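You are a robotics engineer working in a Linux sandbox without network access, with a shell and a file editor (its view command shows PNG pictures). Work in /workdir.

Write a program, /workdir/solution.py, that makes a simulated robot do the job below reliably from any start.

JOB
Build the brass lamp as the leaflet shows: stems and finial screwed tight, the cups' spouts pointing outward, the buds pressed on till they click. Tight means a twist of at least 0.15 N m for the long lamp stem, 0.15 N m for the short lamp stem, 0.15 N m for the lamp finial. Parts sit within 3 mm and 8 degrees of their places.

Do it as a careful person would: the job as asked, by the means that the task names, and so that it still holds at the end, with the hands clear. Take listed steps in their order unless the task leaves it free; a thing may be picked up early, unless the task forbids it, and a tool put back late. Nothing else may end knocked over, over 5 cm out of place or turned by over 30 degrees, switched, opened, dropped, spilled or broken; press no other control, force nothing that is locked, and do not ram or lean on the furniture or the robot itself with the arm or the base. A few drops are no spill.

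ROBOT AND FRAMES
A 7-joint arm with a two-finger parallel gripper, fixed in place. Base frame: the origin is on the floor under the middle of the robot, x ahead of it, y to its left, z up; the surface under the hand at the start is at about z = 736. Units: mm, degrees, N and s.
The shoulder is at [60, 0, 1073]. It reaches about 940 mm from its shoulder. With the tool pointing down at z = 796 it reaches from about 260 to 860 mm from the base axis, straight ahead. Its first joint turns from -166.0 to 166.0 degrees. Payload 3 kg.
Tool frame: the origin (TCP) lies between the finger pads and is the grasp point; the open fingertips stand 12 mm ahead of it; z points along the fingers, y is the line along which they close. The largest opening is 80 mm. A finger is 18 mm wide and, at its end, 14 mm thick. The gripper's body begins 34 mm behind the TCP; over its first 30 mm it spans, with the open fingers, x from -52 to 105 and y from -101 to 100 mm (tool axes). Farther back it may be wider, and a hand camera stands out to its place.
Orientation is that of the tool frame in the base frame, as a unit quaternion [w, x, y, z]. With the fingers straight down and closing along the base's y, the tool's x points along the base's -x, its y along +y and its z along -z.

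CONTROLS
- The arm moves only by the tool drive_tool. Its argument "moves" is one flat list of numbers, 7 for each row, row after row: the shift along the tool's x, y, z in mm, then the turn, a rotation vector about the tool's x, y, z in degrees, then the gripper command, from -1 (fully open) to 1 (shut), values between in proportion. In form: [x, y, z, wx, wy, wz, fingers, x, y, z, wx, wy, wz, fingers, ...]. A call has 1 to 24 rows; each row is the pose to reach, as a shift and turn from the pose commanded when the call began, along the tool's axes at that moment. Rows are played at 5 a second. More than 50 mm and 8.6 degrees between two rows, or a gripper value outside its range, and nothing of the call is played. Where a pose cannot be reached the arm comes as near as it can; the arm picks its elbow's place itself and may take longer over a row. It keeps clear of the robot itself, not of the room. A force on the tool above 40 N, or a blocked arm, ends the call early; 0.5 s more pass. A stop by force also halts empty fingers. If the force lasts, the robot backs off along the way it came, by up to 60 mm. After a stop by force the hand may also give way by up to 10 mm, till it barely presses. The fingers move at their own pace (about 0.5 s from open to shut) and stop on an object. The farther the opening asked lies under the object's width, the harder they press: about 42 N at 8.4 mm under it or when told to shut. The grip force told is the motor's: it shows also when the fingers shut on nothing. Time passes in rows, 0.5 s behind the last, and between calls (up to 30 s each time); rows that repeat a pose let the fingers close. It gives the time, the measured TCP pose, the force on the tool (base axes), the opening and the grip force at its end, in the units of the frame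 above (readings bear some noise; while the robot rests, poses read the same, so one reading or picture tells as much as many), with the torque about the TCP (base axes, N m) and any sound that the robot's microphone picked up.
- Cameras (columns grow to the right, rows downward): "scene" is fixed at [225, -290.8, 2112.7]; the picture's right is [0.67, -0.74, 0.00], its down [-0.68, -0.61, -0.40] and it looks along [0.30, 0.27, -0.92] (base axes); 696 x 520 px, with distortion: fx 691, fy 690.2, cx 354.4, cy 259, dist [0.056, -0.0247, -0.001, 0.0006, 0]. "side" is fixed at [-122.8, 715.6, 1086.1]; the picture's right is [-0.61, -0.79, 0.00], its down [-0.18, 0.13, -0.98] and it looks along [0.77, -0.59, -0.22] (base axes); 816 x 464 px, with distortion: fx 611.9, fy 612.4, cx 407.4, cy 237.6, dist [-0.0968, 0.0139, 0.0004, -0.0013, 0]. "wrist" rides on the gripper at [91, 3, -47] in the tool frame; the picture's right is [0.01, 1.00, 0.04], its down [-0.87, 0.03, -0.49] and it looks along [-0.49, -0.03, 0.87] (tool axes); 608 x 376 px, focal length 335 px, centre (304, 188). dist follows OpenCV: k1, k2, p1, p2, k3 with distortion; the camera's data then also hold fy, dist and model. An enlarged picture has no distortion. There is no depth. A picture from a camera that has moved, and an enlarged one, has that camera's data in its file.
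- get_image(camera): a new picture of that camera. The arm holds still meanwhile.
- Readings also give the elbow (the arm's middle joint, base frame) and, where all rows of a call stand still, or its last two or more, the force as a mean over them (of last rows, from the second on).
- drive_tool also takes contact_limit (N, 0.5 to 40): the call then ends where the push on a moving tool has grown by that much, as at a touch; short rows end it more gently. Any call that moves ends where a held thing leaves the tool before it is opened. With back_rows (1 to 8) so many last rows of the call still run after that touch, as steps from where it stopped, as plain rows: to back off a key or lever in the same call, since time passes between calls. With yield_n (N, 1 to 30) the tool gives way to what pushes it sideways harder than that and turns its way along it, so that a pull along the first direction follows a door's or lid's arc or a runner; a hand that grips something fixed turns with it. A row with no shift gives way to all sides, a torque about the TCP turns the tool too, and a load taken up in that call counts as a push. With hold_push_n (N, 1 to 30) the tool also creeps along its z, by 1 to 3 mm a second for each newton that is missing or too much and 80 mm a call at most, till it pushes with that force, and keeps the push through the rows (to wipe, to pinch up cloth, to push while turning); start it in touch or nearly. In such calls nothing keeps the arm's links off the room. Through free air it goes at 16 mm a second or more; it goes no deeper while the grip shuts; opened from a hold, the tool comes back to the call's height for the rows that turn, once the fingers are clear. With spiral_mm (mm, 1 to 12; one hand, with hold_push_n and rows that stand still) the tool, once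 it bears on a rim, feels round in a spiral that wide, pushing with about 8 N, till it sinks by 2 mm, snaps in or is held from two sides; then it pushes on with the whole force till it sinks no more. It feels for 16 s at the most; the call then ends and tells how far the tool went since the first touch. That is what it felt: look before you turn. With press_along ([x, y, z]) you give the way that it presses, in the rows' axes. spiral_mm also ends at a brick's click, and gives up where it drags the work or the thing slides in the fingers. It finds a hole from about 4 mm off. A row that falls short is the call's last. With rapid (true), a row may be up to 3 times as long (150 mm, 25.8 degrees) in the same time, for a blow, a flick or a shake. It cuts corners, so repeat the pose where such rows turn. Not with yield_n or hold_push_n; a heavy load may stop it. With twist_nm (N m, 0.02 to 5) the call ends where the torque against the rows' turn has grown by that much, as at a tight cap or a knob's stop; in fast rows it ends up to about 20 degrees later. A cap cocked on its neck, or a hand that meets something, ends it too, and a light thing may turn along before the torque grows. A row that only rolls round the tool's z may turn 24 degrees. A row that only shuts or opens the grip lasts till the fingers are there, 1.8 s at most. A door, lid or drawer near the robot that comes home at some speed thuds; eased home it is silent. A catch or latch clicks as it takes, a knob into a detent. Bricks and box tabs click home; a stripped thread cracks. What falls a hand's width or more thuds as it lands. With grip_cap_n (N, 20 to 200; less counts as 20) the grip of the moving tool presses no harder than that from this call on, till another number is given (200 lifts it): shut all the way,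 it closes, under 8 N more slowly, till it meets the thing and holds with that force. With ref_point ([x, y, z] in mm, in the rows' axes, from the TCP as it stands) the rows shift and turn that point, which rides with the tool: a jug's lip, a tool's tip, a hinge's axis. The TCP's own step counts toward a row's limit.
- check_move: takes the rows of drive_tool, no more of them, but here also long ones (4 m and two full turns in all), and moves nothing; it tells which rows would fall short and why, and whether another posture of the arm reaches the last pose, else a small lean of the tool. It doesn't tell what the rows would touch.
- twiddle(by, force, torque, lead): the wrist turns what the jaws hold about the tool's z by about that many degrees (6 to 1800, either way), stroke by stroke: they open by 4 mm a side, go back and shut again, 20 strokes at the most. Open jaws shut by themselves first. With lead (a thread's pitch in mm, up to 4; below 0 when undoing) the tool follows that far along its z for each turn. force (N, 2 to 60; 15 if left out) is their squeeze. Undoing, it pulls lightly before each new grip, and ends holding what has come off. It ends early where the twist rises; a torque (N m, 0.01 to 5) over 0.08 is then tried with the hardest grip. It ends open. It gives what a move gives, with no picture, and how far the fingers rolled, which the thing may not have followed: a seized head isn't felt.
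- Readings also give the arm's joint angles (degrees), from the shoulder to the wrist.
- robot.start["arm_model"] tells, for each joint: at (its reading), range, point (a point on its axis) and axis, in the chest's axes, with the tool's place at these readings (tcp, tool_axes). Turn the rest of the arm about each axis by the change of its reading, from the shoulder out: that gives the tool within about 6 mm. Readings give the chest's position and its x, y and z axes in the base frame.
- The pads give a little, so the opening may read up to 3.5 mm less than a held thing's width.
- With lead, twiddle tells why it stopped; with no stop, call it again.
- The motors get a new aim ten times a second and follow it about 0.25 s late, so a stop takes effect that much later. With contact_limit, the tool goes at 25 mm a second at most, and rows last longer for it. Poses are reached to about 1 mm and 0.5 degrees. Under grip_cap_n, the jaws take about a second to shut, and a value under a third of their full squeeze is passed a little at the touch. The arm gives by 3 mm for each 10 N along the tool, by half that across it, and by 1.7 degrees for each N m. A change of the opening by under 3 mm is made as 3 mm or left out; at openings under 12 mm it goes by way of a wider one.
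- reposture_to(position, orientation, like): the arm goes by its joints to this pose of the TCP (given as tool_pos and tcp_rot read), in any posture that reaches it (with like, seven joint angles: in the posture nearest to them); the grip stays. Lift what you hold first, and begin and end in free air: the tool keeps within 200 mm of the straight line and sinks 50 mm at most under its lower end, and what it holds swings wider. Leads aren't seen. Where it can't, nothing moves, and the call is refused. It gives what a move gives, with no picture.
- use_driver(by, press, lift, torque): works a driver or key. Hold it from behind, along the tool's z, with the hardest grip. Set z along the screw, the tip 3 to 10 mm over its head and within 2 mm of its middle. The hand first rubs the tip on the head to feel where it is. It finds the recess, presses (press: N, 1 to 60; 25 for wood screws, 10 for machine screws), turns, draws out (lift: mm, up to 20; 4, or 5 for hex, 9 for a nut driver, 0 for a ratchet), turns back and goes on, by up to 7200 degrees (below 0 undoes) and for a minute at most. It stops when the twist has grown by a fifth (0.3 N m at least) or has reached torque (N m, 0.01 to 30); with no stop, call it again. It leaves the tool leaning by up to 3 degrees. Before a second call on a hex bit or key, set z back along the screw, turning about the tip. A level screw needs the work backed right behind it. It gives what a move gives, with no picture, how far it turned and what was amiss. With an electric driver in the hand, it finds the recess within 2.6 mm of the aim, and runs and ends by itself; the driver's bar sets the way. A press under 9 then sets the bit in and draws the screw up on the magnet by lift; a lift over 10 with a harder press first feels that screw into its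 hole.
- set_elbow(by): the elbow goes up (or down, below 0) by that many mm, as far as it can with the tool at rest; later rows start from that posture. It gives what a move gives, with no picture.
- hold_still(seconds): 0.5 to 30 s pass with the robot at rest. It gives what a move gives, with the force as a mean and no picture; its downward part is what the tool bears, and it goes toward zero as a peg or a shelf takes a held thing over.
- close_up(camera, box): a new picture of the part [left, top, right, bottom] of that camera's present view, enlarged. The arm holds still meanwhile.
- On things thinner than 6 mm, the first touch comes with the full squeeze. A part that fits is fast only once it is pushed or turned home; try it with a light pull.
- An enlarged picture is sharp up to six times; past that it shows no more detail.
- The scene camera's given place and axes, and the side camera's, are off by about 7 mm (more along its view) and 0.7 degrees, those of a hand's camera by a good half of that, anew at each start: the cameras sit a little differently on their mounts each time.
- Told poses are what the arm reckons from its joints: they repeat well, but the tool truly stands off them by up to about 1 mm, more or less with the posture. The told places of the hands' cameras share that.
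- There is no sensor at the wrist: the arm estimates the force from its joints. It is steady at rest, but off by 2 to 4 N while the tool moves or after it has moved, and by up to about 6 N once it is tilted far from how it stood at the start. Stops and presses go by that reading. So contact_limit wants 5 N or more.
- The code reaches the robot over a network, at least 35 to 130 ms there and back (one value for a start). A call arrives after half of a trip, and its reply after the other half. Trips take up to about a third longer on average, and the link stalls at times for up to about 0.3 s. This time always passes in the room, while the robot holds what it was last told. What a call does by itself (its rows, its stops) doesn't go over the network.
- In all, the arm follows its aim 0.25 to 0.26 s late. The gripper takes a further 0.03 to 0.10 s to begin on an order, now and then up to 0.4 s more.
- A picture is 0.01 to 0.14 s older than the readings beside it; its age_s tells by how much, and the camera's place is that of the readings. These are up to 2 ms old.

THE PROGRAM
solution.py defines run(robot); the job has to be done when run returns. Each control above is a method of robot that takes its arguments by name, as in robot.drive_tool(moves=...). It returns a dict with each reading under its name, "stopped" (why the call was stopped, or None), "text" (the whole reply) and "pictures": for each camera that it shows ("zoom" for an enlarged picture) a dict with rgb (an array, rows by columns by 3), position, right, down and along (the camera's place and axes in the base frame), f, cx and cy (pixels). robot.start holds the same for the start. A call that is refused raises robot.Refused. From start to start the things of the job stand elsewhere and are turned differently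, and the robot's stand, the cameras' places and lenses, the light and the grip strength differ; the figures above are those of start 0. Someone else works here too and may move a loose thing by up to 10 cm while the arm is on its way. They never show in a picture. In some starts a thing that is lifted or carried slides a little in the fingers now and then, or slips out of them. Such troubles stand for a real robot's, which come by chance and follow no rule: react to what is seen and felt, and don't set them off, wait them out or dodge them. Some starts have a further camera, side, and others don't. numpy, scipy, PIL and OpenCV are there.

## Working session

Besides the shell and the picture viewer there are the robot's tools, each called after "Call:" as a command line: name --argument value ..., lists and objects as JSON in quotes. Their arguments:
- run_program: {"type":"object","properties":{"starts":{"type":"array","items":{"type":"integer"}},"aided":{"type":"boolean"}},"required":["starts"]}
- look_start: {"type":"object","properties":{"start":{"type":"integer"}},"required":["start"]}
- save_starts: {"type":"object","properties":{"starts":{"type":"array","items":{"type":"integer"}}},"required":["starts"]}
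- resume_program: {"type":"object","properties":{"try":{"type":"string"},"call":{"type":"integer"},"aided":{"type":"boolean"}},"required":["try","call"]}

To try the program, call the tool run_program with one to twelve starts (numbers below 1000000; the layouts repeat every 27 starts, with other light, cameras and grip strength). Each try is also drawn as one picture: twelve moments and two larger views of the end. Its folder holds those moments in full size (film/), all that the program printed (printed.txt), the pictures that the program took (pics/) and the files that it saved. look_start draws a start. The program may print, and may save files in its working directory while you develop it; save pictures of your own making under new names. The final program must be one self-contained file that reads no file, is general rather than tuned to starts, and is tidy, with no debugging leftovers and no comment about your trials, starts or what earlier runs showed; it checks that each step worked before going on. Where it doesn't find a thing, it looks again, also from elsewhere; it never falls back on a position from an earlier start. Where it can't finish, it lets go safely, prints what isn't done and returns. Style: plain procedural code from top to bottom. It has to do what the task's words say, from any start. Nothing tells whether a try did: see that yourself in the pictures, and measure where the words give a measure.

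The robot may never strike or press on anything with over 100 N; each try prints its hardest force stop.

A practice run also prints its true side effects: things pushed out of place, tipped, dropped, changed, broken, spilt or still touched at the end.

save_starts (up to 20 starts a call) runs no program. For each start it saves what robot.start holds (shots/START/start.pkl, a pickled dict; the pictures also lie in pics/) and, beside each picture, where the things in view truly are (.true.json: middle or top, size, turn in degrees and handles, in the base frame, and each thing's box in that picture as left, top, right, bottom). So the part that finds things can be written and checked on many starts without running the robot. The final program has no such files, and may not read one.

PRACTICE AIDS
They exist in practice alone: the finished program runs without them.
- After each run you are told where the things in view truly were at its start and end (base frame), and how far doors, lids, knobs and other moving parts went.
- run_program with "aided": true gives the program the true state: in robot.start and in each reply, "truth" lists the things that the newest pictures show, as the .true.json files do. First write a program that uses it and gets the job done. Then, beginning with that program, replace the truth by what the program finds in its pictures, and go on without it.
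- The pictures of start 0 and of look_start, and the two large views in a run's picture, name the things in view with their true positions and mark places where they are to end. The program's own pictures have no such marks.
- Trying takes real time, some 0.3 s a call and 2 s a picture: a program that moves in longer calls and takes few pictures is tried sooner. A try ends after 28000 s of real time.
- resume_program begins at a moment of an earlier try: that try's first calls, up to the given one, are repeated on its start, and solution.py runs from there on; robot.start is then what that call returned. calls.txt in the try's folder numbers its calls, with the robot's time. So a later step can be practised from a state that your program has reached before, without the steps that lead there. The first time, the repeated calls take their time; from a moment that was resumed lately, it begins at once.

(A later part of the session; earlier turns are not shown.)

```bash
cd /workdir && cat src/f_build.py
```

```text
# ---------------------------------------------------------------- handling parts

def look_round(p, R, centre):
    """Takes stock round a place from two poses behind a tool pose, and ends at the nearer one."""
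    draw_map()
    views = []
    for aside in ((0, 60, 0), (0, -60, 0), (50, 0, -30), (0, 0, -50)):
        far = way_out(p, R) + R @ aside
        if arm_fits(far, R)[1][0] and hand_fits(far, R, skin(finger_blocks(80), 10), 6):
            travel(far, R)
            views.append(look())
            line(way_out(p, R), R)
            break
    else:
        travel(way_out(p, R), R)
    views.append(look())
    line(p - 60 * R[:, 2], R, step=25)
    views.append(look())
    known = len(S["parts"])
    puzzles = take_stock(views, centre, 75)
    S["stale"] |= len(S["parts"]) < known
    if any(apart(place, centre) < 60 for place in puzzles):
        raise RuntimeError("something has come to lie in the hand's way")


def close_in(part, grasp):
    """Measures a part from where the hand is to take it, until the views and the grasp planned from them agree."""
    for attempt in range(3):
        S["jaws"], S["goal"] = max(grasp["jaws"], 60), grasp
        former, middle = grasp, middle_of(part)
        look_round(grasp["p"], grasp["R"], middle)
        if all(other is not part for other in S["parts"]):
            raise RuntimeError(f"the {part['kind']} isn't where it was")
        grasp, shift = plan_grasp(part, like=former), middle_of(part) - middle
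        #D log("PICK", part["kind"], part["p"], f"tilt {tilt_of(part['R']):.0f} score {part['score']:.2f}", grasp and {k: v for k, v in grasp.items() if k != "R"}, grasp and 180 - tilt_of(grasp["R"]))
        if grasp and angle_between(former["R"], grasp["R"]) < 15:
            return grasp
        if (attempt or not grasp) and np.linalg.norm(shift) < 2.5:
            #D log("NOTE carried over", shift.round(1))
            return dict(former, p=former["p"] + shift)
        if not grasp:
            break
    raise RuntimeError(f"no grasp suits the {part['kind']}")


def pick_up(part, grasp):
    """Takes a part and lifts it."""
    p, R = grasp["p"], grasp["R"]
    S["jaws"], S["goal"] = grasp["jaws"], grasp
    line(p - 50 * R[:, 2], R, rest=1)
    if feel_to(p, R) and np.linalg.norm(S["p"] - p) > 2:
        raise RuntimeError(f"the fingers met something on their way to the {part['kind']}")
    held = moved(part, -S["R"].T @ S["p"], S["R"].T)
    set_jaws(0)
    if S["opening"] < 8:
        raise RuntimeError(f"the fingers missed the {part['kind']}")
    held["p"][1] = (part["p"] - p) @ R[:, 1]
    S["held"] = dict(held, taken=(p, R))
    forget(part)
    play([(p + rise * UP, R) for rise in (3, 8)] + rows_between((p + 15 * UP, R), (way_out(p, R), R), 25))
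    S["goal"] = None


def swung(view):
    """The held part, swung between the pads to where it covers the most brass in a view."""
    evidence = np.sign(view["level"]) * (1 - view["hidden"])
    parts = [moved(S["held"], S["p"], S["R"] @ turn("y", angle)) for angle in range(-90, 91, 5)]
    return max(parts, key=lambda part: (evidence * silhouette(view, SHAPES[part["kind"]], part["p"], part["R"])).sum())


def view_of_held(sides):
    """An enlarged view of the held part. Further pictures from beside the hand's place blot out brass behind it."""
    p, R = S["aim"]
    places = [p + 25 * UP + side * R[:, 1] for side in sides]
    views = []
    for place in [q for q in places if arm_fits(q, R)[1][0] and hand_fits(q, R, points_of(S["held"]), 6)] + [p]:
        if sides:
            line(place, R, step=25)
        views.append(dict(look(points_of(in_hand()), 20), held=[]))
    hide(views, everything_but(None))
    return dict(views[-1], **{key: np.minimum.reduce([view[key] for view in views]) for key in ("level", "hidden")})


def fit_held(view):
    """The held part as a view shows it. It is taken to have turned or swung only where a mere slide suits far worse."""
    before, axes = in_hand(), np.kron(np.eye(2), S["R"])
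    best = dict(before, score=0.4)
    for start, turning, gain in ((before, [1e4, 1e4, 1e4], 1.3), (before, [30, 0.3, 0.05], 1.18),
                                 (swung(view), [30, 0.3, 0.05], 1.33)):
        hold = axes @ np.diag([0.1, 1e-4, 1e-4] + turning) @ axes.T
        part = fitted(start, [view], hold, (8, 6, 4, 3, 2, 1.5, 1))
        #D log("HOLD", before["kind"], S["R"].T @ (middle_of(part) - middle_of(before)), S["R"].T @ Rotation.from_matrix(part["R"] @ before["R"].T).as_rotvec(degrees=True), f"{agreement(before, [view]):.2f} -> {part['score']:.2f}", "taken" * int(part["score"] > best["score"] * gain))
        if part["score"] > best["score"] * gain:
            best = part
    return best


def check_hold():
    """Measures how the part sits in the fingers, and tells whether that is still much as it was taken."""
    for sides in ((), (45, -45)):
        now = fit_held(view_of_held(sides))
        steady = np.linalg.norm(now["p"] - in_hand()["p"]) < 6 and tilt_of(in_hand()["R"].T @ now["R"]) < 4
        if steady and now["score"] > 0.7:
            break
    S["held"] = moved(now, -S["R"].T @ S["p"], S["R"].T)
    return steady


def spot_is_free(spot):
    view = look()
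    hide([view], everything_but(None))
    return all(apart(patch["place"], spot) > 35 + patch["size"] / 2 for patch in patches(view))


def set_down():
    """Sets the held part down on a free spot and sees how it rests."""
    for _ in range(3):
        S["goal"] = option = plan_set_down()
        p, R = option["p"], option["R"]
        draw_map()
        travel(p + 70 * UP, R)
        if check_hold():
            if spot_is_free(option["spot"]):
                break
            S["failed"].append(option)
    part = as_left(option)
    #D log("SET DOWN", part["kind"], {k: v for k, v in option.items() if k != "R"}, "lean", 180 - tilt_of(R), "tilt", tilt_of(R @ S["held"]["R"]))
    if not feel_to(p + 12 * UP, R):
        feel_to(p - 30 * UP, R, step=2)
    #D log("   touch", S["p"] - p)
    if abs(S["p"][2] - p[2]) > 12 and not S["upset"]:
        raise RuntimeError(f"the {part['kind']} didn't come down on the table")
    S["goal"] = None
    let_go(option["jaws"])
    S["parts"].append(part)
    line(S["aim"][0] + 15 * UP, step=8)
    line(way_out(p, R), R, step=25)
    look_round(p, R, middle_of(part))


def let_go(opening):
    S["held"] = None
    set_jaws(opening)


# ---------------------------------------------------------------- building

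def check_lamp(views, spins=(0,)):
    """Measures where the lamp stands and how it is turned."""
    hide(views, S["parts"])
    lamp = best_spin(S["lamp"], views, spins)
    p, R = fit(SHAPES["lamp"], np.append(lamp["p"][:2], S["table"]), lamp["R"], views, RESTING, (8, 6, 4, 3, 2, 1.5, 1.5))
    lamp = dict(lamp, p=p, R=R if len(S["built"]) > STEPS.index("branch") else S["lamp"]["R"])
    #D log("LAMP", p, p - S["lamp"]["p"], f"turn {wrap(heading(lamp['R'][:, 0]) - heading(S['lamp']['R'][:, 0])):.1f} score {agreement(lamp, views):.2f}")
    if agreement(lamp, views) < 0.5:
        raise RuntimeError("the lamp doesn't stand as it did")
    S["lamp"] = lamp


def look_from_above(distance=230):
    draw_map()
    top = S["lamp"]["p"] + min(points_of(S["lamp"])[:, 2].max() - S["table"], 140) * UP
    views = [view for pitch, around in ((5, -80), (22, 0), (5, 85)) for view in go_and_look(top, pitch, distance, around)]
    if not views:
        raise RuntimeError("the lamp is out of reach")
    return views


def relocate_lamp():
    """Finds the lamp anew, in case it has been moved."""
    draw_map()
    views = [view for around in (-20, 20) for view in go_and_look(S["lamp"]["p"] + 60 * UP, 38, 400, around)]
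    if not find_lamp(views) and not find_lamp(overview()):
        raise RuntimeError("the lamp isn't to be seen")
    check_lamp(look_from_above(), range(-8, 9, 4))


def over_seat(place):
    return in_hand()["p"][2] - on_lamp(place)["p"][2]


def withstands_pull():
    """Whether a light pull leaves the held part where it is."""
    height = S["p"][2]
    line(S["p"] + 2.5 * UP)
    return feel_to(S["p"] + 15 * UP, step=1.5) and S["p"][2] < height + 4


def slip_on(place):
    """Lowers the held part over its stud or pin, feeling for the hole if it stays high, and starts its thread."""
    kind = place["kind"]
    seat, tip = SEATS[kind]
    p, R = mount_pose(place, S["held"])
    if not feel_to(p + (tip - seat + 3) * UP, R, step=4):
        feel_to(p - 5 * UP, R, step=2)
    #D log("SLIP ON", kind, f"{over_seat(place):.1f}", S["R"].T @ (S["p"] - p))
    for width, limit in ((3, 3), (5, max(3, LEAD * THREADS.get(kind, 0) + 1.5))):
        if limit < over_seat(place) < tip - seat + 4:
            play([S["aim"]], rest=4, hold_push_n=9, spiral_mm=width, press_along=(-S["R"][2]).tolist())
            #D log("SPIRAL", kind, f"{over_seat(place):.1f}", S["R"].T @ (S["p"] - p))
    if kind in THREADS:
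        turned = mount_pose(dict(place, R=turn("z", -60) @ place["R"]), S["held"])
        line(S["p"] + turned[0] - p, turned[1], hold_push_n=8)
    if over_seat(place) > 3 and not (kind in (*THREADS, "bud") and withstands_pull()):
        raise RuntimeError(f"the {kind} didn't go on")


def clicked():
    return "snap" in S["heard"] or "click" in S["heard"]


def press_home(place):
    """Presses a bud, harder each time, till it clicks: first in the grip, then with a fingertip on its point."""
    for force in (13, 18):
        if not clicked():
            play([S["aim"]], rest=6, hold_push_n=force)
    #D log("PRESSED", f"{over_seat(place):.1f}", S["heard"])
    let_go(27)
    if not clicked():
        point = on_lamp(place)["p"] + 33 * UP + 6 * S["R"][:, 1]
        line(S["aim"][0] + 30 * UP)
        set_jaws(0)
        line(point + 12 * UP)
        feel_to(point - 2 * UP, step=2)
        for force in (20, 25, 30):
            if not clicked():
                play([S["aim"]], rest=6, hold_push_n=force)
    return clicked()


def twist_while_rolling(degrees):
    """Rolls the hand forward degree by degree, and gives the mean torque against it over the last eight."""
    p, R = S["aim"]
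    return np.mean([line(p, R @ turn("z", k + 1))["wrist_torque"][2] for k in range(degrees)][-8:])


def last_turn():
    """Turns a part that is screwed down a little farther in the hardest grip, and gives the twist that this takes."""
    opening = S["jaws"]
    line(S["aim"][0], S["aim"][1] @ turn("z", -22))
    idle = twist_while_rolling(10)
    set_jaws(0)
    twist = twist_while_rolling(10) - idle
    set_jaws(opening)
    #D log("LAST TURN", f"{idle:.2f} {twist:.2f}", yaws())
    return twist


def screw_tight(kind):
    """Turns a threaded part down, and tells whether it came tight. A stop before the thread's end doesn't count."""
    play([S["aim"]], rest=5, hold_push_n=3)
    S["held"], rolled = None, 0
    #D log("CAUGHT", kind, yaws())
    for _ in range(6):
        reply = note(S["robot"].twiddle(by=1800, lead=LEAD, torque=0.25))
        S["jaws"] = S["opening"]
        rolled += reply["fingers rolled"]
        #D log("SCREW", rolled, S["p"][2], reply["stopped"], yaws())
        if S["opening"] < 8:
            raise RuntimeError(f"the {kind} came off its stud")
        if "torque" in (reply["stopped"] or "") and rolled > 360 * THREADS[kind] - 220:
            if last_turn() > 0.22 or last_turn() > 0.18:
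                return True
    return False


def record(built):
    S["built"] = built
    SHAPES["lamp"] = SHAPES["foot"] + [piece for place in built for piece in pieces_of(place)]


def mount():
    """Puts the held part on the lamp and makes it fast. Keeps hold of it if it has shifted in the fingers."""
    draw_map()
    places = mountings(S["held"])
    if not places:
        return
    place, kind = places[0], S["held"]["kind"]
    seat, tip = SEATS[kind]
    p, R = mount_pose(place, S["held"])
    above = p + (tip - seat + 75) * UP
    beside = [above + side * R[:, 1] for side in (120, -120) if kind in ("cup", "bud")]
    travel(min((q for q in beside if arm_fits(q, R)[1][0]), key=lambda q: apart(q, S["p"]), default=above), R)
    if not check_hold():
        return
    line(above, R)
    views = [look()]
    check_lamp(views)
    p, R = mount_pose(place, S["held"])
    line(p + (tip - seat + 50) * UP, R, step=25)
    if feel_to(p + (tip - seat + 12) * UP, R):
        raise RuntimeError(f"the {kind} met something over the lamp")
    check_lamp(views + [look()])
    S["heard"] = ""
    slip_on(place)
    place = dict(place, held=S["held"], fast=True)
    if kind in THREADS:
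        place["fast"] = screw_tight(kind)
    elif kind == "bud":
        place["fast"] = press_home(place)
    else:
        let_go(S["opening"] + 14)
    record(S["built"] + [place])
    line(S["aim"][0] + 70 * UP, step=20)


def measure_twists():
    """Measures from above by how much the cups and the bowl are turned amiss."""
    views = look_from_above()
    check_lamp(views, range(-36, 36, 4))
    for place in S["built"]:
        kind, others = place["kind"], [other for other in S["built"] if other is not place]
        if kind in ("cup", "bowl"):
            hide(views, S["parts"] + [on_lamp(other) for other in others] + [dict(S["lamp"], kind="foot")])
            part = best_spin(on_lamp(place), views, range(0, PERIODS[kind], 6))
            p, R = fit(SHAPES[kind], part["p"], part["R"], views, RESTING, (3, 2, 1.5, 1.5))
            place["twist"] = wrap(heading(R[:, 0]) - heading(on_lamp(place)["R"][:, 0]), PERIODS[kind])
            #D log("   TWIST", kind, p - on_lamp(place)["p"], f"{place['twist']:.1f} score {agreement(dict(part, p=p, R=R), views):.2f} yaw {heading(R[:, 0]):.1f}")
            if kind == "cup" and agreement(dict(part, p=p, R=R), views) < 0.35:
                record(others)
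                raise RuntimeError("a cup isn't on its arm")


def turn_back(place):
    """Takes a cup or the bowl where it sits, as it was held before, and turns it back by its twist."""
    p, R = mount_pose(place, place["held"])
    S["jaws"] = UPRIGHT_GRIPS[place["kind"]][1] + 12
    travel(p + 80 * UP, R)
    check_lamp([look()])
    p, R = mount_pose(place, place["held"])
    line(p + 40 * UP, R, step=20)
    if not feel_to(p + UP, R):
        opening = S["jaws"]
        set_jaws(0)
        p, R = mount_pose(dict(place, R=turn("z", -np.clip(place["twist"], -25, 25)) @ place["R"]), place["held"])
        line(p + UP, R, rest=1)
        set_jaws(opening)
    line(p + 70 * UP, step=20)


def true_up():
    """Checks the lamp, and rights the cups and the bowl for as long as nothing above them is in the hand's way."""
    last = S["built"][-1]["kind"]
    for attempt in range(3):
        measure_twists()
        crooked = [place for place in S["built"] if place["kind"] == {"bud": "cup"}.get(last, last)
                   and abs(place.get("twist", 0)) > 3 + attempt]
        if not crooked or attempt == 2:
            break
        for place in crooked:
            turn_back(place)
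    S["checked"] = len(S["built"])


def get_clear():
    """Backs the hand out after a mishap."""
    if not S["held"] or S["opening"] < 8:
        let_go(min(S["opening"] + 6, 80))
    if S["p"][2] < S["table"] + 270:
        feel_to(S["p"] + (70 * UP if S["held"] else 10 * UP - 60 * S["R"][:, 2]))


def begin(robot):
    S.update(robot=robot, heard="", held=None, jaws=80, table=740.0, lamp=None, parts=[], goal=None, failed=[],
             checked=0, stale=True, upset=False, calibrated=False)
    S.update({name: blank() for name in ("floor", "blue", "pegs", "leaflets", "off mats")})
    record([])
    note(robot.start)
    #D if dev_begin(robot): return
    learn_arm(robot.start)
    learn_camera(robot.start["pictures"]["wrist"])
    glimpse_mats(robot.start["pictures"]["scene"])


def recover():
    """After a mishap: frees the hand, finds the lamp again and sets down what is still held."""
    get_clear()
    if S["calibrated"]:
        relocate_lamp()
    if S["held"]:
        set_down()
    S["upset"], S["stale"] = False, True


def advance():
    """Does the next thing: checks a finished step, or takes a part and mounts it or sets it down ready for that."""
    if S["upset"]:
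        recover()
    done = len(S["built"])
    if done != S["checked"] and STEPS[done - 1] not in STEPS[done:]:
        #D checkpoint()
        return true_up()
    if S["stale"]:
        survey()
    #D checkpoint()
    if done <= STEPS.index("branch"):
        S["lamp"]["R"] = turn("z", bearing(S["lamp"]["p"]) + 9)
    part, grasp = choose_part()
    grasp = close_in(part, grasp)
    pick_up(part, grasp)
    if part["kind"] == STEPS[done] and not grasp["regrasps"]:
        mount()
    if S["held"]:
        set_down()


def withdraw():
    """Leaves the hand empty and away from the lamp."""
    if S["upset"]:
        get_clear()
    draw_map()
    if S["held"]:
        p, R = S["held"]["taken"]
        travel(p + 60 * UP, R)
        feel_to(p - 10 * UP, R, step=3)
        let_go(S["opening"] + 9)
        line(way_out(p, R), R, step=20)
    travel(*rest_pose())


def shortcomings():
    left = [f"a {kind} isn't mounted" for kind in STEPS[len(S["built"]):]]
    left += [f"a {place['kind']} may not be fast" for place in S["built"] if not place["fast"]]
    return left + [f"a {place['kind']} is turned amiss" for place in S["built"]
                   if abs(place.get("twist", 0) + BOWL_DRAG * (place["kind"] == "bowl")) > 8]


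def run(robot):
    begin(robot)
    patience = PATIENCE
    while S["checked"] < len(STEPS) and patience > 0:
        done = len(S["built"])
        try:
            advance()
        except (RuntimeError, robot.Refused) as mishap:
            print("Trying again:", mishap)
            #D log("MISHAP", mishap, [f.name for f in traceback.extract_tb(mishap.__traceback__)][2:])
            S["failed"] += [S["goal"]] if S["goal"] else []
            S["upset"], S["goal"] = True, None
        patience = PATIENCE if len(S["built"]) > done else patience - (3 if S["upset"] else 1)
        #D if S["robot"].t > CAP: break
    try:
        withdraw()
    except (RuntimeError, robot.Refused) as mishap:
        print("The hand stays where it is:", mishap)
    print("Not done: " + "; ".join(shortcomings()) if shortcomings() else "The lamp is built.")
    #D dev_end()
```

Call:
run_program --starts '[132,133,134,135,136,137,138,139,140,141,142,143]' --aided true

```text
start 132: the program ran to its end; ended at 2009 s after 1229 calls; force stops 0; side effects: none; picture: runs/024_start132/film.png
truly, at the start (base frame, mm): lamp foot middle [609.0, -12.0, 774.0], turned -180.0 degrees; round drip dish middle [719.0, -227.0, 757.0], turned 81.0 degrees; five-armed lamp branch middle [719.0, 327.0, 764.0], turned 83.0 degrees; five-lipped oil bowl middle [727.0, -438.0, 757.0], turned -145.0 degrees; spouted oil cup middle [556.0, -236.0, 756.0], turned 129.0 degrees; spouted oil cup middle [360.0, -388.0, 748.0], turned 5.0 degrees; spouted oil cup middle [349.0, -235.0, 748.0], turned 142.0 degrees; spouted oil cup middle [452.0, -230.0, 748.0], turned -46.0 degrees; spouted oil cup middle [442.0, -442.0, 748.0], turned -78.0 degrees; long lamp stem middle [560.0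, 119.0, 764.0], turned -110.0 degrees; short lamp stem middle [659.0, 157.0, 761.0], turned 93.0 degrees; lamp finial middle [767.0, 159.0, 763.0], turned 54.0 degrees; lamp bud middle [588.0, -182.0, 757.0], turned 176.0 degrees; lamp bud middle [562.0, -135.0, 757.0], turned 38.0 degrees; lamp bud middle [497.0, -154.0, 757.0], turned 159.0 degrees; lamp bud middle [571.0, -378.0, 757.0], turned -55.0 degrees
truly, at the end (base frame, mm): lamp foot middle [606.0, -14.0, 774.0], turned 180.0 degrees; round drip dish middle [607.0, -14.0, 789.0], turned 75.0 degrees; five-armed lamp branch middle [609.0, -8.0, 871.0], turned -23.0 degrees; five-lipped oil bowl middle [606.0, -13.0, 929.0], turned 117.0 degrees; spouted oil cup middle [540.0, -53.0, 874.0], turned -149.0 degrees; spouted oil cup middle [637.0, 57.0, 874.0], turned 66.0 degrees; spouted oil cup middle [623.0, -89.0, 874.0], turned -77.0 degrees; spouted oil cup middle [683.0, -21.0, 874.0], turned -5.0 degrees; spouted oil cup middle [549.0, 37.0, 874.0], turned 139.0 degrees; long lamp stem middle [606.0, -14.0, 842.0], turned 178.0 degrees; short lamp stem middle [606.0, -14.0, 912.0], turned -109.0 degrees; lamp finial middle [606.0, -14.0, 964.0], turned -115.0 degrees; lamp bud middle [678.0, -21.0, 889.0], turned 163.0 degrees; lamp bud middle [544.0, -50.0, 889.0], turned -129.0 degrees; lamp bud middle [552.0, 34.0, 889.0], turned -33.0 degrees; lamp bud middle [635.0, 52.0, 889.0], turned 65.0 degrees
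Trying again: the bud left the fingers
The lamp is built.

start 133: the program ran to its end; ended at 1755 s after 961 calls; force stops 0; side effects: none; picture: runs/024_start133/film.png
truly, at the start (base frame, mm): lamp foot middle [625.0, 82.0, 783.0], turned 105.0 degrees; round drip dish middle [780.0, -76.0, 765.0], turned 99.0 degrees; five-armed lamp branch middle [579.0, 417.0, 773.0], turned 53.0 degrees; five-lipped oil bowl middle [869.0, -271.0, 765.0], turned 15.0 degrees; spouted oil cup middle [593.0, -132.0, 765.0], turned 172.0 degrees; spouted oil cup middle [531.0, -352.0, 757.0], turned 135.0 degrees; spouted oil cup middle [671.0, -241.0, 765.0], turned 6.0 degrees; spouted oil cup middle [632.0, -75.0, 765.0], turned 5.0 degrees; spouted oil cup middle [622.0, -357.0, 757.0], turned 42.0 degrees; long lamp stem middle [631.0, 205.0, 765.0], turned -21.0 degrees; short lamp stem middle [588.0, 284.0, 770.0], turned 112.0 degrees; lamp finial middle [789.0, 116.0, 763.0], turned -146.0 degrees; lamp bud middle [701.0, -57.0, 768.0], turned 99.0 degrees; lamp bud middle [709.0, -106.0, 768.0], turned 99.0 degrees; lamp bud middle [721.0, -223.0, 765.0], turned -132.0 degrees; lamp bud middle [731.0, -289.0, 765.0], turned -154.0 degrees
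truly, at the end (base frame, mm): lamp foot middle [622.0, 80.0, 783.0], turned 102.0 degrees; round drip dish middle [622.0, 81.0, 797.0], turned 136.0 degrees; five-armed lamp branch middle [623.0, 87.0, 879.0], turned -10.0 degrees; five-lipped oil bowl middle [622.0, 81.0, 938.0], turned -157.0 degrees; spouted oil cup middle [567.0, 27.0, 883.0], turned -135.0 degrees; spouted oil cup middle [656.0, 12.0, 883.0], turned -64.0 degrees; spouted oil cup middle [634.0, 157.0, 883.0], turned 80.0 degrees; spouted oil cup middle [554.0, 117.0, 883.0], turned 152.0 degrees; spouted oil cup middle [699.0, 92.0, 883.0], turned 8.0 degrees; long lamp stem middle [622.0, 80.0, 850.0], turned -25.0 degrees; short lamp stem middle [622.0, 81.0, 921.0], turned -109.0 degrees; lamp finial middle [622.0, 81.0, 973.0], turned 65.0 degrees; lamp bud middle [558.0, 114.0, 897.0], turned -13.0 degrees; lamp bud middle [570.0, 30.0, 897.0], turned 87.0 degrees; lamp bud middle [634.0, 151.0, 897.0], turned 82.0 degrees; lamp bud middle [654.0, 16.0, 897.0], turned 97.0 degrees
The lamp is built.

start 134: the program ran to its end; ended at 1853 s after 1089 calls; force stops 0; side effects: none; picture: runs/024_start134/film.png
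truly, at the start (base frame, mm): lamp foot middle [529.0, 114.0, 777.0], turned 22.0 degrees; round drip dish middle [745.0, -10.0, 759.0], turned 101.0 degrees; five-armed lamp branch middle [544.0, 428.0, 767.0], turned 157.0 degrees; five-lipped oil bowl middle [790.0, -163.0, 760.0], turned 116.0 degrees; spouted oil cup middle [394.0, -60.0, 751.0], turned 86.0 degrees; spouted oil cup middle [646.0, -262.0, 751.0], turned 106.0 degrees; spouted oil cup middle [540.0, -313.0, 751.0], turned 154.0 degrees; spouted oil cup middle [600.0, -73.0, 759.0], turned 59.0 degrees; spouted oil cup middle [633.0, -142.0, 759.0], turned 4.0 degrees; long lamp stem middle [457.0, 248.0, 763.0], turned -31.0 degrees; short lamp stem middle [581.0, 295.0, 763.0], turned 177.0 degrees; lamp finial middle [705.0, 140.0, 757.0], turned 104.0 degrees; lamp bud middle [666.0, 6.0, 762.0], turned 101.0 degrees; lamp bud middle [565.0, 21.0, 759.0], turned 115.0 degrees; lamp bud middle [538.0, -31.0, 759.0], turned 28.0 degrees; lamp bud middle [711.0, -186.0, 759.0], turned -94.0 degrees
truly, at the end (base frame, mm): lamp foot middle [526.0, 113.0, 777.0], turned 22.0 degrees; round drip dish middle [526.0, 113.0, 791.0], turned 128.0 degrees; five-armed lamp branch middle [519.0, 114.0, 874.0], turned 72.0 degrees; five-lipped oil bowl middle [526.0, 113.0, 932.0], turned -1.0 degrees; spouted oil cup middle [598.0, 137.0, 877.0], turned 18.0 degrees; spouted oil cup middle [481.0, 50.0, 877.0], turned -126.0 degrees; spouted oil cup middle [452.0, 136.0, 877.0], turned 162.0 degrees; spouted oil cup middle [524.0, 190.0, 877.0], turned 91.0 degrees; spouted oil cup middle [571.0, 51.0, 877.0], turned -55.0 degrees; long lamp stem middle [526.0, 113.0, 844.0], turned -168.0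 degrees; short lamp stem middle [526.0, 113.0, 915.0], turned -166.0 degrees; lamp finial middle [526.0, 113.0, 967.0], turned 87.0 degrees; lamp bud middle [456.0, 134.0, 892.0], turned -10.0 degrees; lamp bud middle [483.0, 54.0, 892.0], turned -63.0 degrees; lamp bud middle [525.0, 184.0, 892.0], turned 132.0 degrees; lamp bud middle [568.0, 55.0, 892.0], turned -69.0 degrees
Trying again: the fingers missed the dish
Trying again: the short stem left the fingers
Trying again: something has come to lie in the hand's way
The lamp is built.

start 135: the program ran to its end; ended at 2352 s after 1504 calls; force stops 0; side effects: none; picture: runs/024_start135/film.png
truly, at the start (base frame, mm): lamp foot middle [645.0, 102.0, 771.0], turned 162.0 degrees; round drip dish middle [790.0, -85.0, 753.0], turned 96.0 degrees; five-armed lamp branch middle [628.0, 424.0, 761.0], turned -18.0 degrees; five-lipped oil bowl middle [803.0, -220.0, 754.0], turned 96.0 degrees; spouted oil cup middle [496.0, -113.0, 745.0], turned 113.0 degrees; spouted oil cup middle [467.0, -192.0, 745.0], turned -87.0 degrees; spouted oil cup middle [538.0, -301.0, 745.0], turned 34.0 degrees; spouted oil cup middle [647.0, -66.0, 753.0], turned -82.0 degrees; spouted oil cup middle [652.0, -237.0, 753.0], turned -28.0 degrees; long lamp stem middle [543.0, 286.0, 761.0], turned -133.0 degrees; short lamp stem middle [599.0, 241.0, 782.0], turned 49.0 degrees; lamp finial middle [774.0, 283.0, 760.0], turned 43.0 degrees; lamp bud middle [672.0, -14.0, 745.0], turned -14.0 degrees; lamp bud middle [717.0, -111.0, 756.0], turned 96.0 degrees; lamp bud middle [863.0, -279.0, 753.0], turned -111.0 degrees; lamp bud middle [736.0, -298.0, 753.0], turned -46.0 degrees
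truly, at the end (base frame, mm): lamp foot middle [550.0, 84.0, 771.0], turned 149.0 degrees; round drip dish middle [550.0, 85.0, 785.0], turned 123.0 degrees; five-armed lamp branch middle [558.0, 85.0, 868.0], turned -85.0 degrees; five-lipped oil bowl middle [551.0, 83.0, 926.0], turned -14.0 degrees; spouted oil cup middle [581.0, 14.0, 871.0], turned -67.0 degrees; spouted oil cup middle [485.0, 123.0, 871.0], turned 150.0 degrees; spouted oil cup middle [568.0, 159.0, 871.0], turned 76.0 degrees; spouted oil cup middle [493.0, 33.0, 871.0], turned -138.0 degrees; spouted oil cup middle [627.0, 92.0, 871.0], turned 6.0 degrees; long lamp stem middle [550.0, 84.0, 838.0], turned 40.0 degrees; short lamp stem middle [550.0, 84.0, 909.0], turned -73.0 degrees; lamp finial middle [550.0, 84.0, 961.0], turned -99.0 degrees; lamp bud middle [579.0, 18.0, 886.0], turned -49.0 degrees; lamp bud middle [497.0, 37.0, 886.0], turned 41.0 degrees; lamp bud middle [622.0, 91.0, 886.0], turned -10.0 degrees; lamp bud middle [567.0, 154.0, 886.0], turned 111.0 degrees
Trying again: the views of the foot disagree
Trying again: the long stem isn't where it was
Not done: a long stem may not be fast; a short stem may not be fast; a finial may not be fast

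start 136: the program ran to its end; ended at 2184 s after 1327 calls; force stops 0; side effects: none; picture: runs/024_start136/film.png
truly, at the start (base frame, mm): lamp foot middle [601.0, 64.0, 774.0], turned -68.0 degrees; round drip dish middle [773.0, -84.0, 756.0], turned 106.0 degrees; five-armed lamp branch middle [565.0, 337.0, 764.0], turned 158.0 degrees; five-lipped oil bowl middle [830.0, -277.0, 757.0], turned 108.0 degrees; spouted oil cup middle [538.0, -145.0, 756.0], turned -79.0 degrees; spouted oil cup middle [491.0, -244.0, 748.0], turned 49.0 degrees; spouted oil cup middle [506.0, -347.0, 748.0], turned 74.0 degrees; spouted oil cup middle [620.0, -151.0, 756.0], turned -100.0 degrees; spouted oil cup middle [709.0, -374.0, 748.0], turned -9.0 degrees; long lamp stem middle [507.0, 188.0, 764.0], turned 90.0 degrees; short lamp stem middle [607.0, 235.0, 785.0], turned 114.0 degrees; lamp finial middle [764.0, 82.0, 755.0], turned 55.0 degrees; lamp bud middle [690.0, -278.0, 756.0], turned -23.0 degrees; lamp bud middle [585.0, -38.0, 748.0], turned 26.0 degrees; lamp bud middle [720.0, -171.0, 759.0], turned 106.0 degrees; lamp bud middle [733.0, -219.0, 759.0], turned 106.0 degrees
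truly, at the end (base frame, mm): lamp foot middle [595.0, 63.0, 774.0], turned -96.0 degrees; round drip dish middle [595.0, 63.0, 788.0], turned 47.0 degrees; five-armed lamp branch middle [589.0, 67.0, 871.0], turned 58.0 degrees; five-lipped oil bowl middle [596.0, 63.0, 929.0], turned -16.0 degrees; spouted oil cup middle [530.0, 104.0, 874.0], turned 148.0 degrees; spouted oil cup middle [624.0, -9.0, 874.0], turned -69.0 degrees; spouted oil cup middle [535.0, 13.0, 874.0], turned -141.0 degrees; spouted oil cup middle [615.0, 138.0, 874.0], turned 76.0 degrees; spouted oil cup middle [672.0, 69.0, 874.0], turned 3.0 degrees; long lamp stem middle [595.0, 63.0, 841.0], turned 127.0 degrees; short lamp stem middle [595.0, 63.0, 912.0], turned 7.0 degrees; lamp finial middle [595.0, 63.0, 964.0], turned 145.0 degrees; lamp bud middle [613.0, 133.0, 889.0], turned -96.0 degrees; lamp bud middle [622.0, -4.0, 889.0], turned -69.0 degrees; lamp bud middle [534.0, 101.0, 889.0], turned -31.0 degrees; lamp bud middle [540.0, 17.0, 889.0], turned 46.0 degrees
Trying again: the fingers missed the finial
Not done: a long stem may not be fast; a short stem may not be fast; a finial may not be fast

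start 137: the program ran to its end; ended at 2573 s after 1563 calls; force stops 0; side effects: none; picture: runs/024_start137/film.png
truly, at the start (base frame, mm): lamp foot middle [653.0, 24.0, 771.0], turned 102.0 degrees; round drip dish middle [809.0, -163.0, 753.0], turned 97.0 degrees; five-armed lamp branch middle [623.0, 377.0, 761.0], turned -89.0 degrees; five-lipped oil bowl middle [880.0, -327.0, 754.0], turned -147.0 degrees; spouted oil cup middle [575.0, -161.0, 753.0], turned 105.0 degrees; spouted oil cup middle [512.0, -334.0, 745.0], turned 115.0 degrees; spouted oil cup middle [608.0, -370.0, 753.0], turned 105.0 degrees; spouted oil cup middle [667.0, -147.0, 753.0], turned 89.0 degrees; spouted oil cup middle [689.0, -313.0, 753.0], turned 55.0 degrees; long lamp stem middle [553.0, 112.0, 753.0], turned 126.0 degrees; short lamp stem middle [629.0, 172.0, 758.0], turned 100.0 degrees; lamp finial middle [754.0, 268.0, 759.0], turned -167.0 degrees; lamp bud middle [620.0, -69.0, 745.0], turned 160.0 degrees; lamp bud middle [810.0, -364.0, 753.0], turned 78.0 degrees; lamp bud middle [785.0, -317.0, 753.0], turned 67.0 degrees; lamp bud middle [723.0, -375.0, 753.0], turned -77.0 degrees
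truly, at the end (base frame, mm): lamp foot middle [652.0, 24.0, 771.0], turned 98.0 degrees; round drip dish middle [652.0, 24.0, 785.0], turned 54.0 degrees; five-armed lamp branch middle [654.0, 17.0, 867.0], turned -159.0 degrees; five-lipped oil bowl middle [651.0, 24.0, 926.0], turned 128.0 degrees; spouted oil cup middle [679.0, -48.0, 871.0], turned -69.0 degrees; spouted oil cup middle [586.0, 65.0, 871.0], turned 147.0 degrees; spouted oil cup middle [592.0, -26.0, 871.0], turned -141.0 degrees; spouted oil cup middle [729.0, 28.0, 871.0], turned 4.0 degrees; spouted oil cup middle [671.0, 99.0, 871.0], turned 76.0 degrees; long lamp stem middle [652.0, 24.0, 838.0], turned 176.0 degrees; short lamp stem middle [652.0, 24.0, 909.0], turned -162.0 degrees; lamp finial middle [652.0, 24.0, 961.0], turned 71.0 degrees; lamp bud middle [591.0, 62.0, 885.0], turned -164.0 degrees; lamp bud middle [669.0, 93.0, 885.0], turned 74.0 degrees; lamp bud middle [595.0, -22.0, 885.0], turned 22.0 degrees; lamp bud middle [677.0, -44.0, 885.0], turned -83.0 degrees
Trying again: the cup left the fingers
Trying again: the bud left the fingers
Trying again: the bud left the fingers
Not done: a finial may not be fast

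start 138: the program ran to its end; ended at 2011 s after 1226 calls; force stops 0; side effects: none; picture: runs/024_start138/film.png
truly, at the start (base frame, mm): lamp foot middle [418.0, 464.0, 778.0], turned 33.0 degrees; round drip dish middle [683.0, 508.0, 760.0], turned 142.0 degrees; five-armed lamp branch middle [157.0, 785.0, 768.0], turned 165.0 degrees; five-lipped oil bowl middle [790.0, 424.0, 761.0], turned 142.0 degrees; spouted oil cup middle [579.0, 315.0, 760.0], turned -145.0 degrees; spouted oil cup middle [802.0, 240.0, 752.0], turned 39.0 degrees; spouted oil cup middle [538.0, 222.0, 752.0], turned 106.0 degrees; spouted oil cup middle [584.0, 390.0, 760.0], turned -122.0 degrees; spouted oil cup middle [706.0, 129.0, 752.0], turned -55.0 degrees; long lamp stem middle [373.0, 566.0, 760.0], turned -27.0 degrees; short lamp stem middle [254.0, 677.0, 765.0], turned 54.0 degrees; lamp finial middle [351.0, 731.0, 767.0], turned 133.0 degrees; lamp bud middle [612.0, 468.0, 763.0], turned 142.0 degrees; lamp bud middle [651.0, 437.0, 763.0], turned 142.0 degrees; lamp bud middle [691.0, 406.0, 763.0], turned 142.0 degrees; lamp bud middle [803.0, 289.0, 752.0], turned -59.0 degrees
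truly, at the end (base frame, mm): lamp foot middle [411.0, 460.0, 778.0], turned 24.0 degrees; round drip dish middle [412.0, 460.0, 792.0], turned 48.0 degrees; five-armed lamp branch middle [405.0, 458.0, 875.0], turned 104.0 degrees; five-lipped oil bowl middle [412.0, 461.0, 933.0], turned 100.0 degrees; spouted oil cup middle [406.0, 383.0, 878.0], turned -95.0 degrees; spouted oil cup middle [371.0, 525.0, 878.0], turned 123.0 degrees; spouted oil cup middle [462.0, 519.0, 878.0], turned 49.0 degrees; spouted oil cup middle [483.0, 430.0, 878.0], turned -22.0 degrees; spouted oil cup middle [337.0, 442.0, 878.0], turned -167.0 degrees; long lamp stem middle [411.0, 460.0, 845.0], turned -6.0 degrees; short lamp stem middle [411.0, 460.0, 916.0], turned -55.0 degrees; lamp finial middle [411.0, 460.0, 968.0], turned 112.0 degrees; lamp bud middle [479.0, 433.0, 893.0], turned -144.0 degrees; lamp bud middle [406.0, 388.0, 893.0], turned -160.0 degrees; lamp bud middle [342.0, 443.0, 893.0], turned 26.0 degrees; lamp bud middle [374.0, 521.0, 893.0], turned -87.0 degrees
Trying again: the hand can't get at the bud
Trying again: the arm fell short of a pose
Not done: a finial may not be fast

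start 139: the program ran to its end; ended at 1845 s after 1201 calls; force stops 0; side effects: none; picture: runs/024_start139/film.png
truly, at the start (base frame, mm): lamp foot middle [469.0, 503.0, 774.0], turned 127.0 degrees; round drip dish middle [710.0, 451.0, 756.0], turned 131.0 degrees; five-armed lamp branch middle [304.0, 794.0, 764.0], turned 72.0 degrees; five-lipped oil bowl middle [822.0, 326.0, 757.0], turned -5.0 degrees; spouted oil cup middle [445.0, 250.0, 748.0], turned 126.0 degrees; spouted oil cup middle [565.0, 174.0, 748.0], turned -76.0 degrees; spouted oil cup middle [781.0, 159.0, 748.0], turned -19.0 degrees; spouted oil cup middle [587.0, 297.0, 756.0], turned -21.0 degrees; spouted oil cup middle [656.0, 237.0, 756.0], turned -30.0 degrees; long lamp stem middle [293.0, 587.0, 764.0], turned 43.0 degrees; short lamp stem middle [328.0, 655.0, 785.0], turned 88.0 degrees; lamp finial middle [524.0, 615.0, 754.0], turned 175.0 degrees; lamp bud middle [633.0, 426.0, 759.0], turned 131.0 degrees; lamp bud middle [511.0, 372.0, 756.0], turned 80.0 degrees; lamp bud middle [645.0, 352.0, 756.0], turned 49.0 degrees; lamp bud middle [756.0, 256.0, 756.0], turned -111.0 degrees
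truly, at the end (base frame, mm): lamp foot middle [468.0, 500.0, 774.0], turned 127.0 degrees; round drip dish middle [468.0, 501.0, 788.0], turned 116.0 degrees; five-armed lamp branch middle [475.0, 498.0, 870.0], turned -107.0 degrees; five-lipped oil bowl middle [822.0, 326.0, 757.0], turned -5.0 degrees; spouted oil cup middle [513.0, 564.0, 874.0], turned 55.0 degrees; spouted oil cup middle [542.0, 477.0, 874.0], turned -17.0 degrees; spouted oil cup middle [816.0, 88.0, 748.0], turned -134.0 degrees; spouted oil cup middle [469.0, 422.0, 874.0], turned -88.0 degrees; spouted oil cup middle [395.0, 475.0, 874.0], turned -161.0 degrees; long lamp stem middle [468.0, 500.0, 841.0], turned 17.0 degrees; short lamp stem middle [468.0, 500.0, 912.0], turned -33.0 degrees; lamp finial middle [168.0, 463.0, 754.0], turned 175.0 degrees; lamp bud middle [155.0, 617.0, 751.0], turned 126.0 degrees; lamp bud middle [283.0, 350.0, 751.0], turned 5.0 degrees; lamp bud middle [644.0, 353.0, 756.0], turned 130.0 degrees; lamp bud middle [754.0, 256.0, 756.0], turned 178.0 degrees
Trying again: the bud isn't where it was
Trying again: the branch left the fingers
Trying again: the cup left the fingers
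Trying again: the hand can't get at the cup
Trying again: the hand can't get at the cup
Trying again: the hand can't get at the cup
Trying again: the hand can't get at the cup
Trying again: the hand can't get at the cup
Trying again: the hand can't get at the cup
Trying again: the hand can't get at the cup
Trying again: the hand can't get at the cup
Trying again: the hand can't get at the cup
Trying again: the hand can't get at the cup
Trying again: the hand can't get at the cup
Trying again: the hand can't get at the cup
Not done: a cup isn't mounted; a bud isn't mounted; a bud isn't mounted; a bud isn't mounted; a bud isn't mounted; a bud isn't mounted; a bowl isn't mounted; a finial isn't mounted; a long stem may not be fast

start 140: the program ran to its end; ended at 1951 s after 1073 calls; force stops 0; side effects: none; picture: runs/024_start140/film.png
truly, at the start (base frame, mm): lamp foot middle [624.0, 160.0, 769.0], turned 103.0 degrees; round drip dish middle [792.0, -3.0, 752.0], turned 103.0 degrees; five-armed lamp branch middle [557.0, 480.0, 759.0], turned 10.0 degrees; five-lipped oil bowl middle [823.0, -135.0, 752.0], turned 103.0 degrees; spouted oil cup middle [619.0, -18.0, 751.0], turned 66.0 degrees; spouted oil cup middle [637.0, -137.0, 751.0], turned 142.0 degrees; spouted oil cup middle [432.0, -183.0, 743.0], turned 80.0 degrees; spouted oil cup middle [427.0, -84.0, 743.0], turned 20.0 degrees; spouted oil cup middle [697.0, -283.0, 743.0], turned 30.0 degrees; long lamp stem middle [565.0, 290.0, 759.0], turned 92.0 degrees; short lamp stem middle [608.0, 362.0, 757.0], turned 120.0 degrees; lamp finial middle [674.0, 328.0, 758.0], turned 160.0 degrees; lamp bud middle [637.0, 34.0, 752.0], turned 14.0 degrees; lamp bud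 middle [658.0, 78.0, 744.0], turned -64.0 degrees; lamp bud middle [757.0, -222.0, 752.0], turned 0.0 degrees; lamp bud middle [685.0, -55.0, 752.0], turned -147.0 degrees
truly, at the end (base frame, mm): lamp foot middle [621.0, 159.0, 769.0], turned 101.0 degrees; round drip dish middle [622.0, 160.0, 784.0], turned 141.0 degrees; five-armed lamp branch middle [627.0, 161.0, 866.0], turned -72.0 degrees; five-lipped oil bowl middle [621.0, 159.0, 924.0], turned -5.0 degrees; spouted oil cup middle [621.0, 237.0, 869.0], turned 90.0 degrees; spouted oil cup middle [548.0, 183.0, 869.0], turned 162.0 degrees; spouted oil cup middle [576.0, 97.0, 869.0], turned -126.0 degrees; spouted oil cup middle [694.0, 184.0, 869.0], turned 18.0 degrees; spouted oil cup middle [667.0, 97.0, 869.0], turned -55.0 degrees; long lamp stem middle [621.0, 159.0, 837.0], turned -154.0 degrees; short lamp stem middle [621.0, 159.0, 907.0], turned -104.0 degrees; lamp finial middle [621.0, 159.0, 960.0], turned -95.0 degrees; lamp bud middle [552.0, 181.0, 884.0], turned 146.0 degrees; lamp bud middle [579.0, 101.0, 884.0], turned 98.0 degrees; lamp bud middle [689.0, 182.0, 884.0], turned 2.0 degrees; lamp bud middle [621.0, 231.0, 884.0], turned 117.0 degrees
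Trying again: the short stem left the fingers
The lamp is built.

start 141: the program ran to its end; ended at 2181 s after 1368 calls; force stops 0; side effects: none; picture: runs/024_start141/film.png
truly, at the start (base frame, mm): lamp foot middle [568.0, 355.0, 771.0], turned 133.0 degrees; round drip dish middle [790.0, 253.0, 753.0], turned 125.0 degrees; five-armed lamp branch middle [502.0, 612.0, 761.0], turned -138.0 degrees; five-lipped oil bowl middle [923.0, 129.0, 754.0], turned 23.0 degrees; spouted oil cup middle [500.0, 67.0, 745.0], turned -118.0 degrees; spouted oil cup middle [690.0, 113.0, 753.0], turned -116.0 degrees; spouted oil cup middle [537.0, -21.0, 745.0], turned 97.0 degrees; spouted oil cup middle [666.0, 207.0, 753.0], turned 133.0 degrees; spouted oil cup middle [768.0, -56.0, 745.0], turned 36.0 degrees; long lamp stem middle [390.0, 498.0, 761.0], turned 163.0 degrees; short lamp stem middle [505.0, 484.0, 758.0], turned -143.0 degrees; lamp finial middle [696.0, 458.0, 752.0], turned -47.0 degrees; lamp bud middle [584.0, 188.0, 753.0], turned -157.0 degrees; lamp bud middle [794.0, 101.0, 753.0], turned -119.0 degrees; lamp bud middle [663.0, 247.0, 753.0], turned 60.0 degrees; lamp bud middle [879.0, 46.0, 745.0], turned -45.0 degrees
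truly, at the end (base frame, mm): lamp foot middle [568.0, 353.0, 771.0], turned 132.0 degrees; round drip dish middle [568.0, 354.0, 785.0], turned 86.0 degrees; five-armed lamp branch middle [566.0, 347.0, 868.0], turned 158.0 degrees; five-lipped oil bowl middle [568.0, 354.0, 926.0], turned -132.0 degrees; spouted oil cup middle [491.0, 360.0, 871.0], turned 176.0 degrees; spouted oil cup middle [549.0, 428.0, 871.0], turned 103.0 degrees; spouted oil cup middle [628.0, 305.0, 871.0], turned -40.0 degrees; spouted oil cup middle [540.0, 282.0, 871.0], turned -111.0 degrees; spouted oil cup middle [633.0, 395.0, 871.0], turned 32.0 degrees; long lamp stem middle [568.0, 353.0, 838.0], turned -102.0 degrees; short lamp stem middle [568.0, 353.0, 909.0], turned 140.0 degrees; lamp finial middle [568.0, 353.0, 961.0], turned 164.0 degrees; lamp bud middle [496.0, 359.0, 886.0], turned 161.0 degrees; lamp bud middle [623.0, 308.0, 886.0], turned 121.0 degrees; lamp bud middle [541.0, 287.0, 886.0], turned -126.0 degrees; lamp bud middle [629.0, 392.0, 886.0], turned -49.0 degrees
Trying again: the arm fell short of a pose
Trying again: the finial isn't where it was
Not done: a finial may not be fast

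start 142: the program ran to its end; ended at 1629 s after 890 calls; force stops 0; side effects: none; picture: runs/024_start142/film.png
truly, at the start (base frame, mm): lamp foot middle [595.0, 57.0, 767.0], turned 8.0 degrees; round drip dish middle [800.0, -107.0, 750.0], turned 97.0 degrees; five-armed lamp branch middle [602.0, 449.0, 757.0], turned 89.0 degrees; five-lipped oil bowl middle [870.0, -299.0, 750.0], turned 21.0 degrees; spouted oil cup middle [548.0, -134.0, 746.0], turned -72.0 degrees; spouted oil cup middle [570.0, -367.0, 741.0], turned 31.0 degrees; spouted oil cup middle [570.0, -253.0, 749.0], turned -155.0 degrees; spouted oil cup middle [667.0, -130.0, 749.0], turned -106.0 degrees; spouted oil cup middle [669.0, -382.0, 741.0], turned -126.0 degrees; long lamp stem middle [528.0, 196.0, 757.0], turned 174.0 degrees; short lamp stem middle [635.0, 251.0, 778.0], turned 101.0 degrees; lamp finial middle [674.0, 219.0, 756.0], turned -22.0 degrees; lamp bud middle [722.0, -85.0, 753.0], turned 97.0 degrees; lamp bud middle [608.0, -65.0, 750.0], turned 84.0 degrees; lamp bud middle [531.0, -84.0, 742.0], turned -77.0 degrees; lamp bud middle [740.0, -234.0, 753.0], turned 97.0 degrees
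truly, at the end (base frame, mm): lamp foot middle [591.0, 55.0, 767.0], turned 6.0 degrees; round drip dish middle [592.0, 56.0, 782.0], turned 47.0 degrees; five-armed lamp branch middle [593.0, 62.0, 864.0], turned -10.0 degrees; five-lipped oil bowl middle [591.0, 55.0, 922.0], turned -82.0 degrees; spouted oil cup middle [668.0, 66.0, 867.0], turned 8.0 degrees; spouted oil cup middle [605.0, 131.0, 867.0], turned 79.0 degrees; spouted oil cup middle [536.0, 2.0, 867.0], turned -135.0 degrees; spouted oil cup middle [524.0, 92.0, 867.0], turned 152.0 degrees; spouted oil cup middle [626.0, -14.0, 867.0], turned -64.0 degrees; long lamp stem middle [591.0, 55.0, 835.0], turned -14.0 degrees; short lamp stem middle [591.0, 55.0, 905.0], turned -10.0 degrees; lamp finial middle [591.0, 55.0, 958.0], turned 171.0 degrees; lamp bud middle [528.0, 89.0, 882.0], turned 18.0 degrees; lamp bud middle [604.0, 126.0, 882.0], turned 82.0 degrees; lamp bud middle [623.0, -9.0, 882.0], turned 17.0 degrees; lamp bud middle [540.0, 6.0, 882.0], turned 40.0 degrees
The lamp is built.

start 143: the program ran to its end; ended at 1813 s after 1120 calls; force stops 1, the hardest at 40 N; side effects: none; picture: runs/024_start143/film.png
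truly, at the start (base frame, mm): lamp foot middle [614.0, 404.0, 781.0], turned -150.0 degrees; round drip dish middle [801.0, 282.0, 764.0], turned 120.0 degrees; five-armed lamp branch middle [476.0, 728.0, 771.0], turned 37.0 degrees; five-lipped oil bowl middle [870.0, 164.0, 764.0], turned 120.0 degrees; spouted oil cup middle [716.0, 178.0, 763.0], turned -40.0 degrees; spouted oil cup middle [807.0, -7.0, 755.0], turned 112.0 degrees; spouted oil cup middle [486.0, 20.0, 755.0], turned -141.0 degrees; spouted oil cup middle [557.0, 109.0, 755.0], turned 150.0 degrees; spouted oil cup middle [657.0, -78.0, 755.0], turned -137.0 degrees; long lamp stem middle [429.0, 484.0, 771.0], turned 81.0 degrees; short lamp stem middle [481.0, 555.0, 769.0], turned -76.0 degrees; lamp finial middle [579.0, 635.0, 770.0], turned -21.0 degrees; lamp bud middle [919.0, 112.0, 764.0], turned -64.0 degrees; lamp bud middle [746.0, 228.0, 767.0], turned 120.0 degrees; lamp bud middle [645.0, 253.0, 764.0], turned -139.0 degrees; lamp bud middle [611.0, 197.0, 764.0], turned 78.0 degrees
truly, at the end (base frame, mm): lamp foot middle [613.0, 403.0, 781.0], turned -151.0 degrees; round drip dish middle [614.0, 403.0, 796.0], turned 145.0 degrees; five-armed lamp branch middle [619.0, 399.0, 878.0], turned -131.0 degrees; five-lipped oil bowl middle [870.0, 164.0, 764.0], turned 120.0 degrees; spouted oil cup middle [584.0, 332.0, 881.0], turned -113.0 degrees; spouted oil cup middle [672.0, 353.0, 881.0], turned -40.0 degrees; spouted oil cup middle [590.0, 59.0, 755.0], turned -140.0 degrees; spouted oil cup middle [536.0, 409.0, 881.0], turned 176.0 degrees; spouted oil cup middle [657.0, -78.0, 755.0], turned -137.0 degrees; long lamp stem middle [613.0, 403.0, 849.0], turned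 130.0 degrees; short lamp stem middle [613.0, 403.0, 919.0], turned 92.0 degrees; lamp finial middle [293.0, 464.0, 762.0], turned 59.0 degrees; lamp bud middle [922.0, 113.0, 764.0], turned 10.0 degrees; lamp bud middle [746.0, 228.0, 767.0], turned 120.0 degrees; lamp bud middle [643.0, 254.0, 764.0], turned 158.0 degrees; lamp bud middle [610.0, 199.0, 764.0], turned 141.0 degrees
Trying again: the fingers met something on their way to the dish
Trying again: the fingers met something on their way to the bud
Trying again: the fingers met something on their way to the bud
Trying again: the fingers met something on their way to the cup
Trying again: the fingers met something on their way to the cup
Trying again: the fingers met something on their way to the cup
Trying again: the fingers met something on their way to the cup
Trying again: the fingers met something on their way to the cup
Trying again: the fingers met something on their way to the cup
Trying again: the fingers met something on their way to the cup
Trying again: the fingers met something on their way to the cup
Trying again: the fingers met something on their way to the cup
Trying again: the fingers met something on their way to the cup
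Trying again: the fingers met something on their way to the cup
Trying again: the fingers met something on their way to the cup
Trying again: the fingers met something on their way to the cup
Not done: a cup isn't mounted; a cup isn't mounted; a bud isn't mounted; a bud isn't mounted; a bud isn't mounted; a bud isn't mounted; a bud isn't mounted; a bowl isn't mounted; a finial isn't mounted
```

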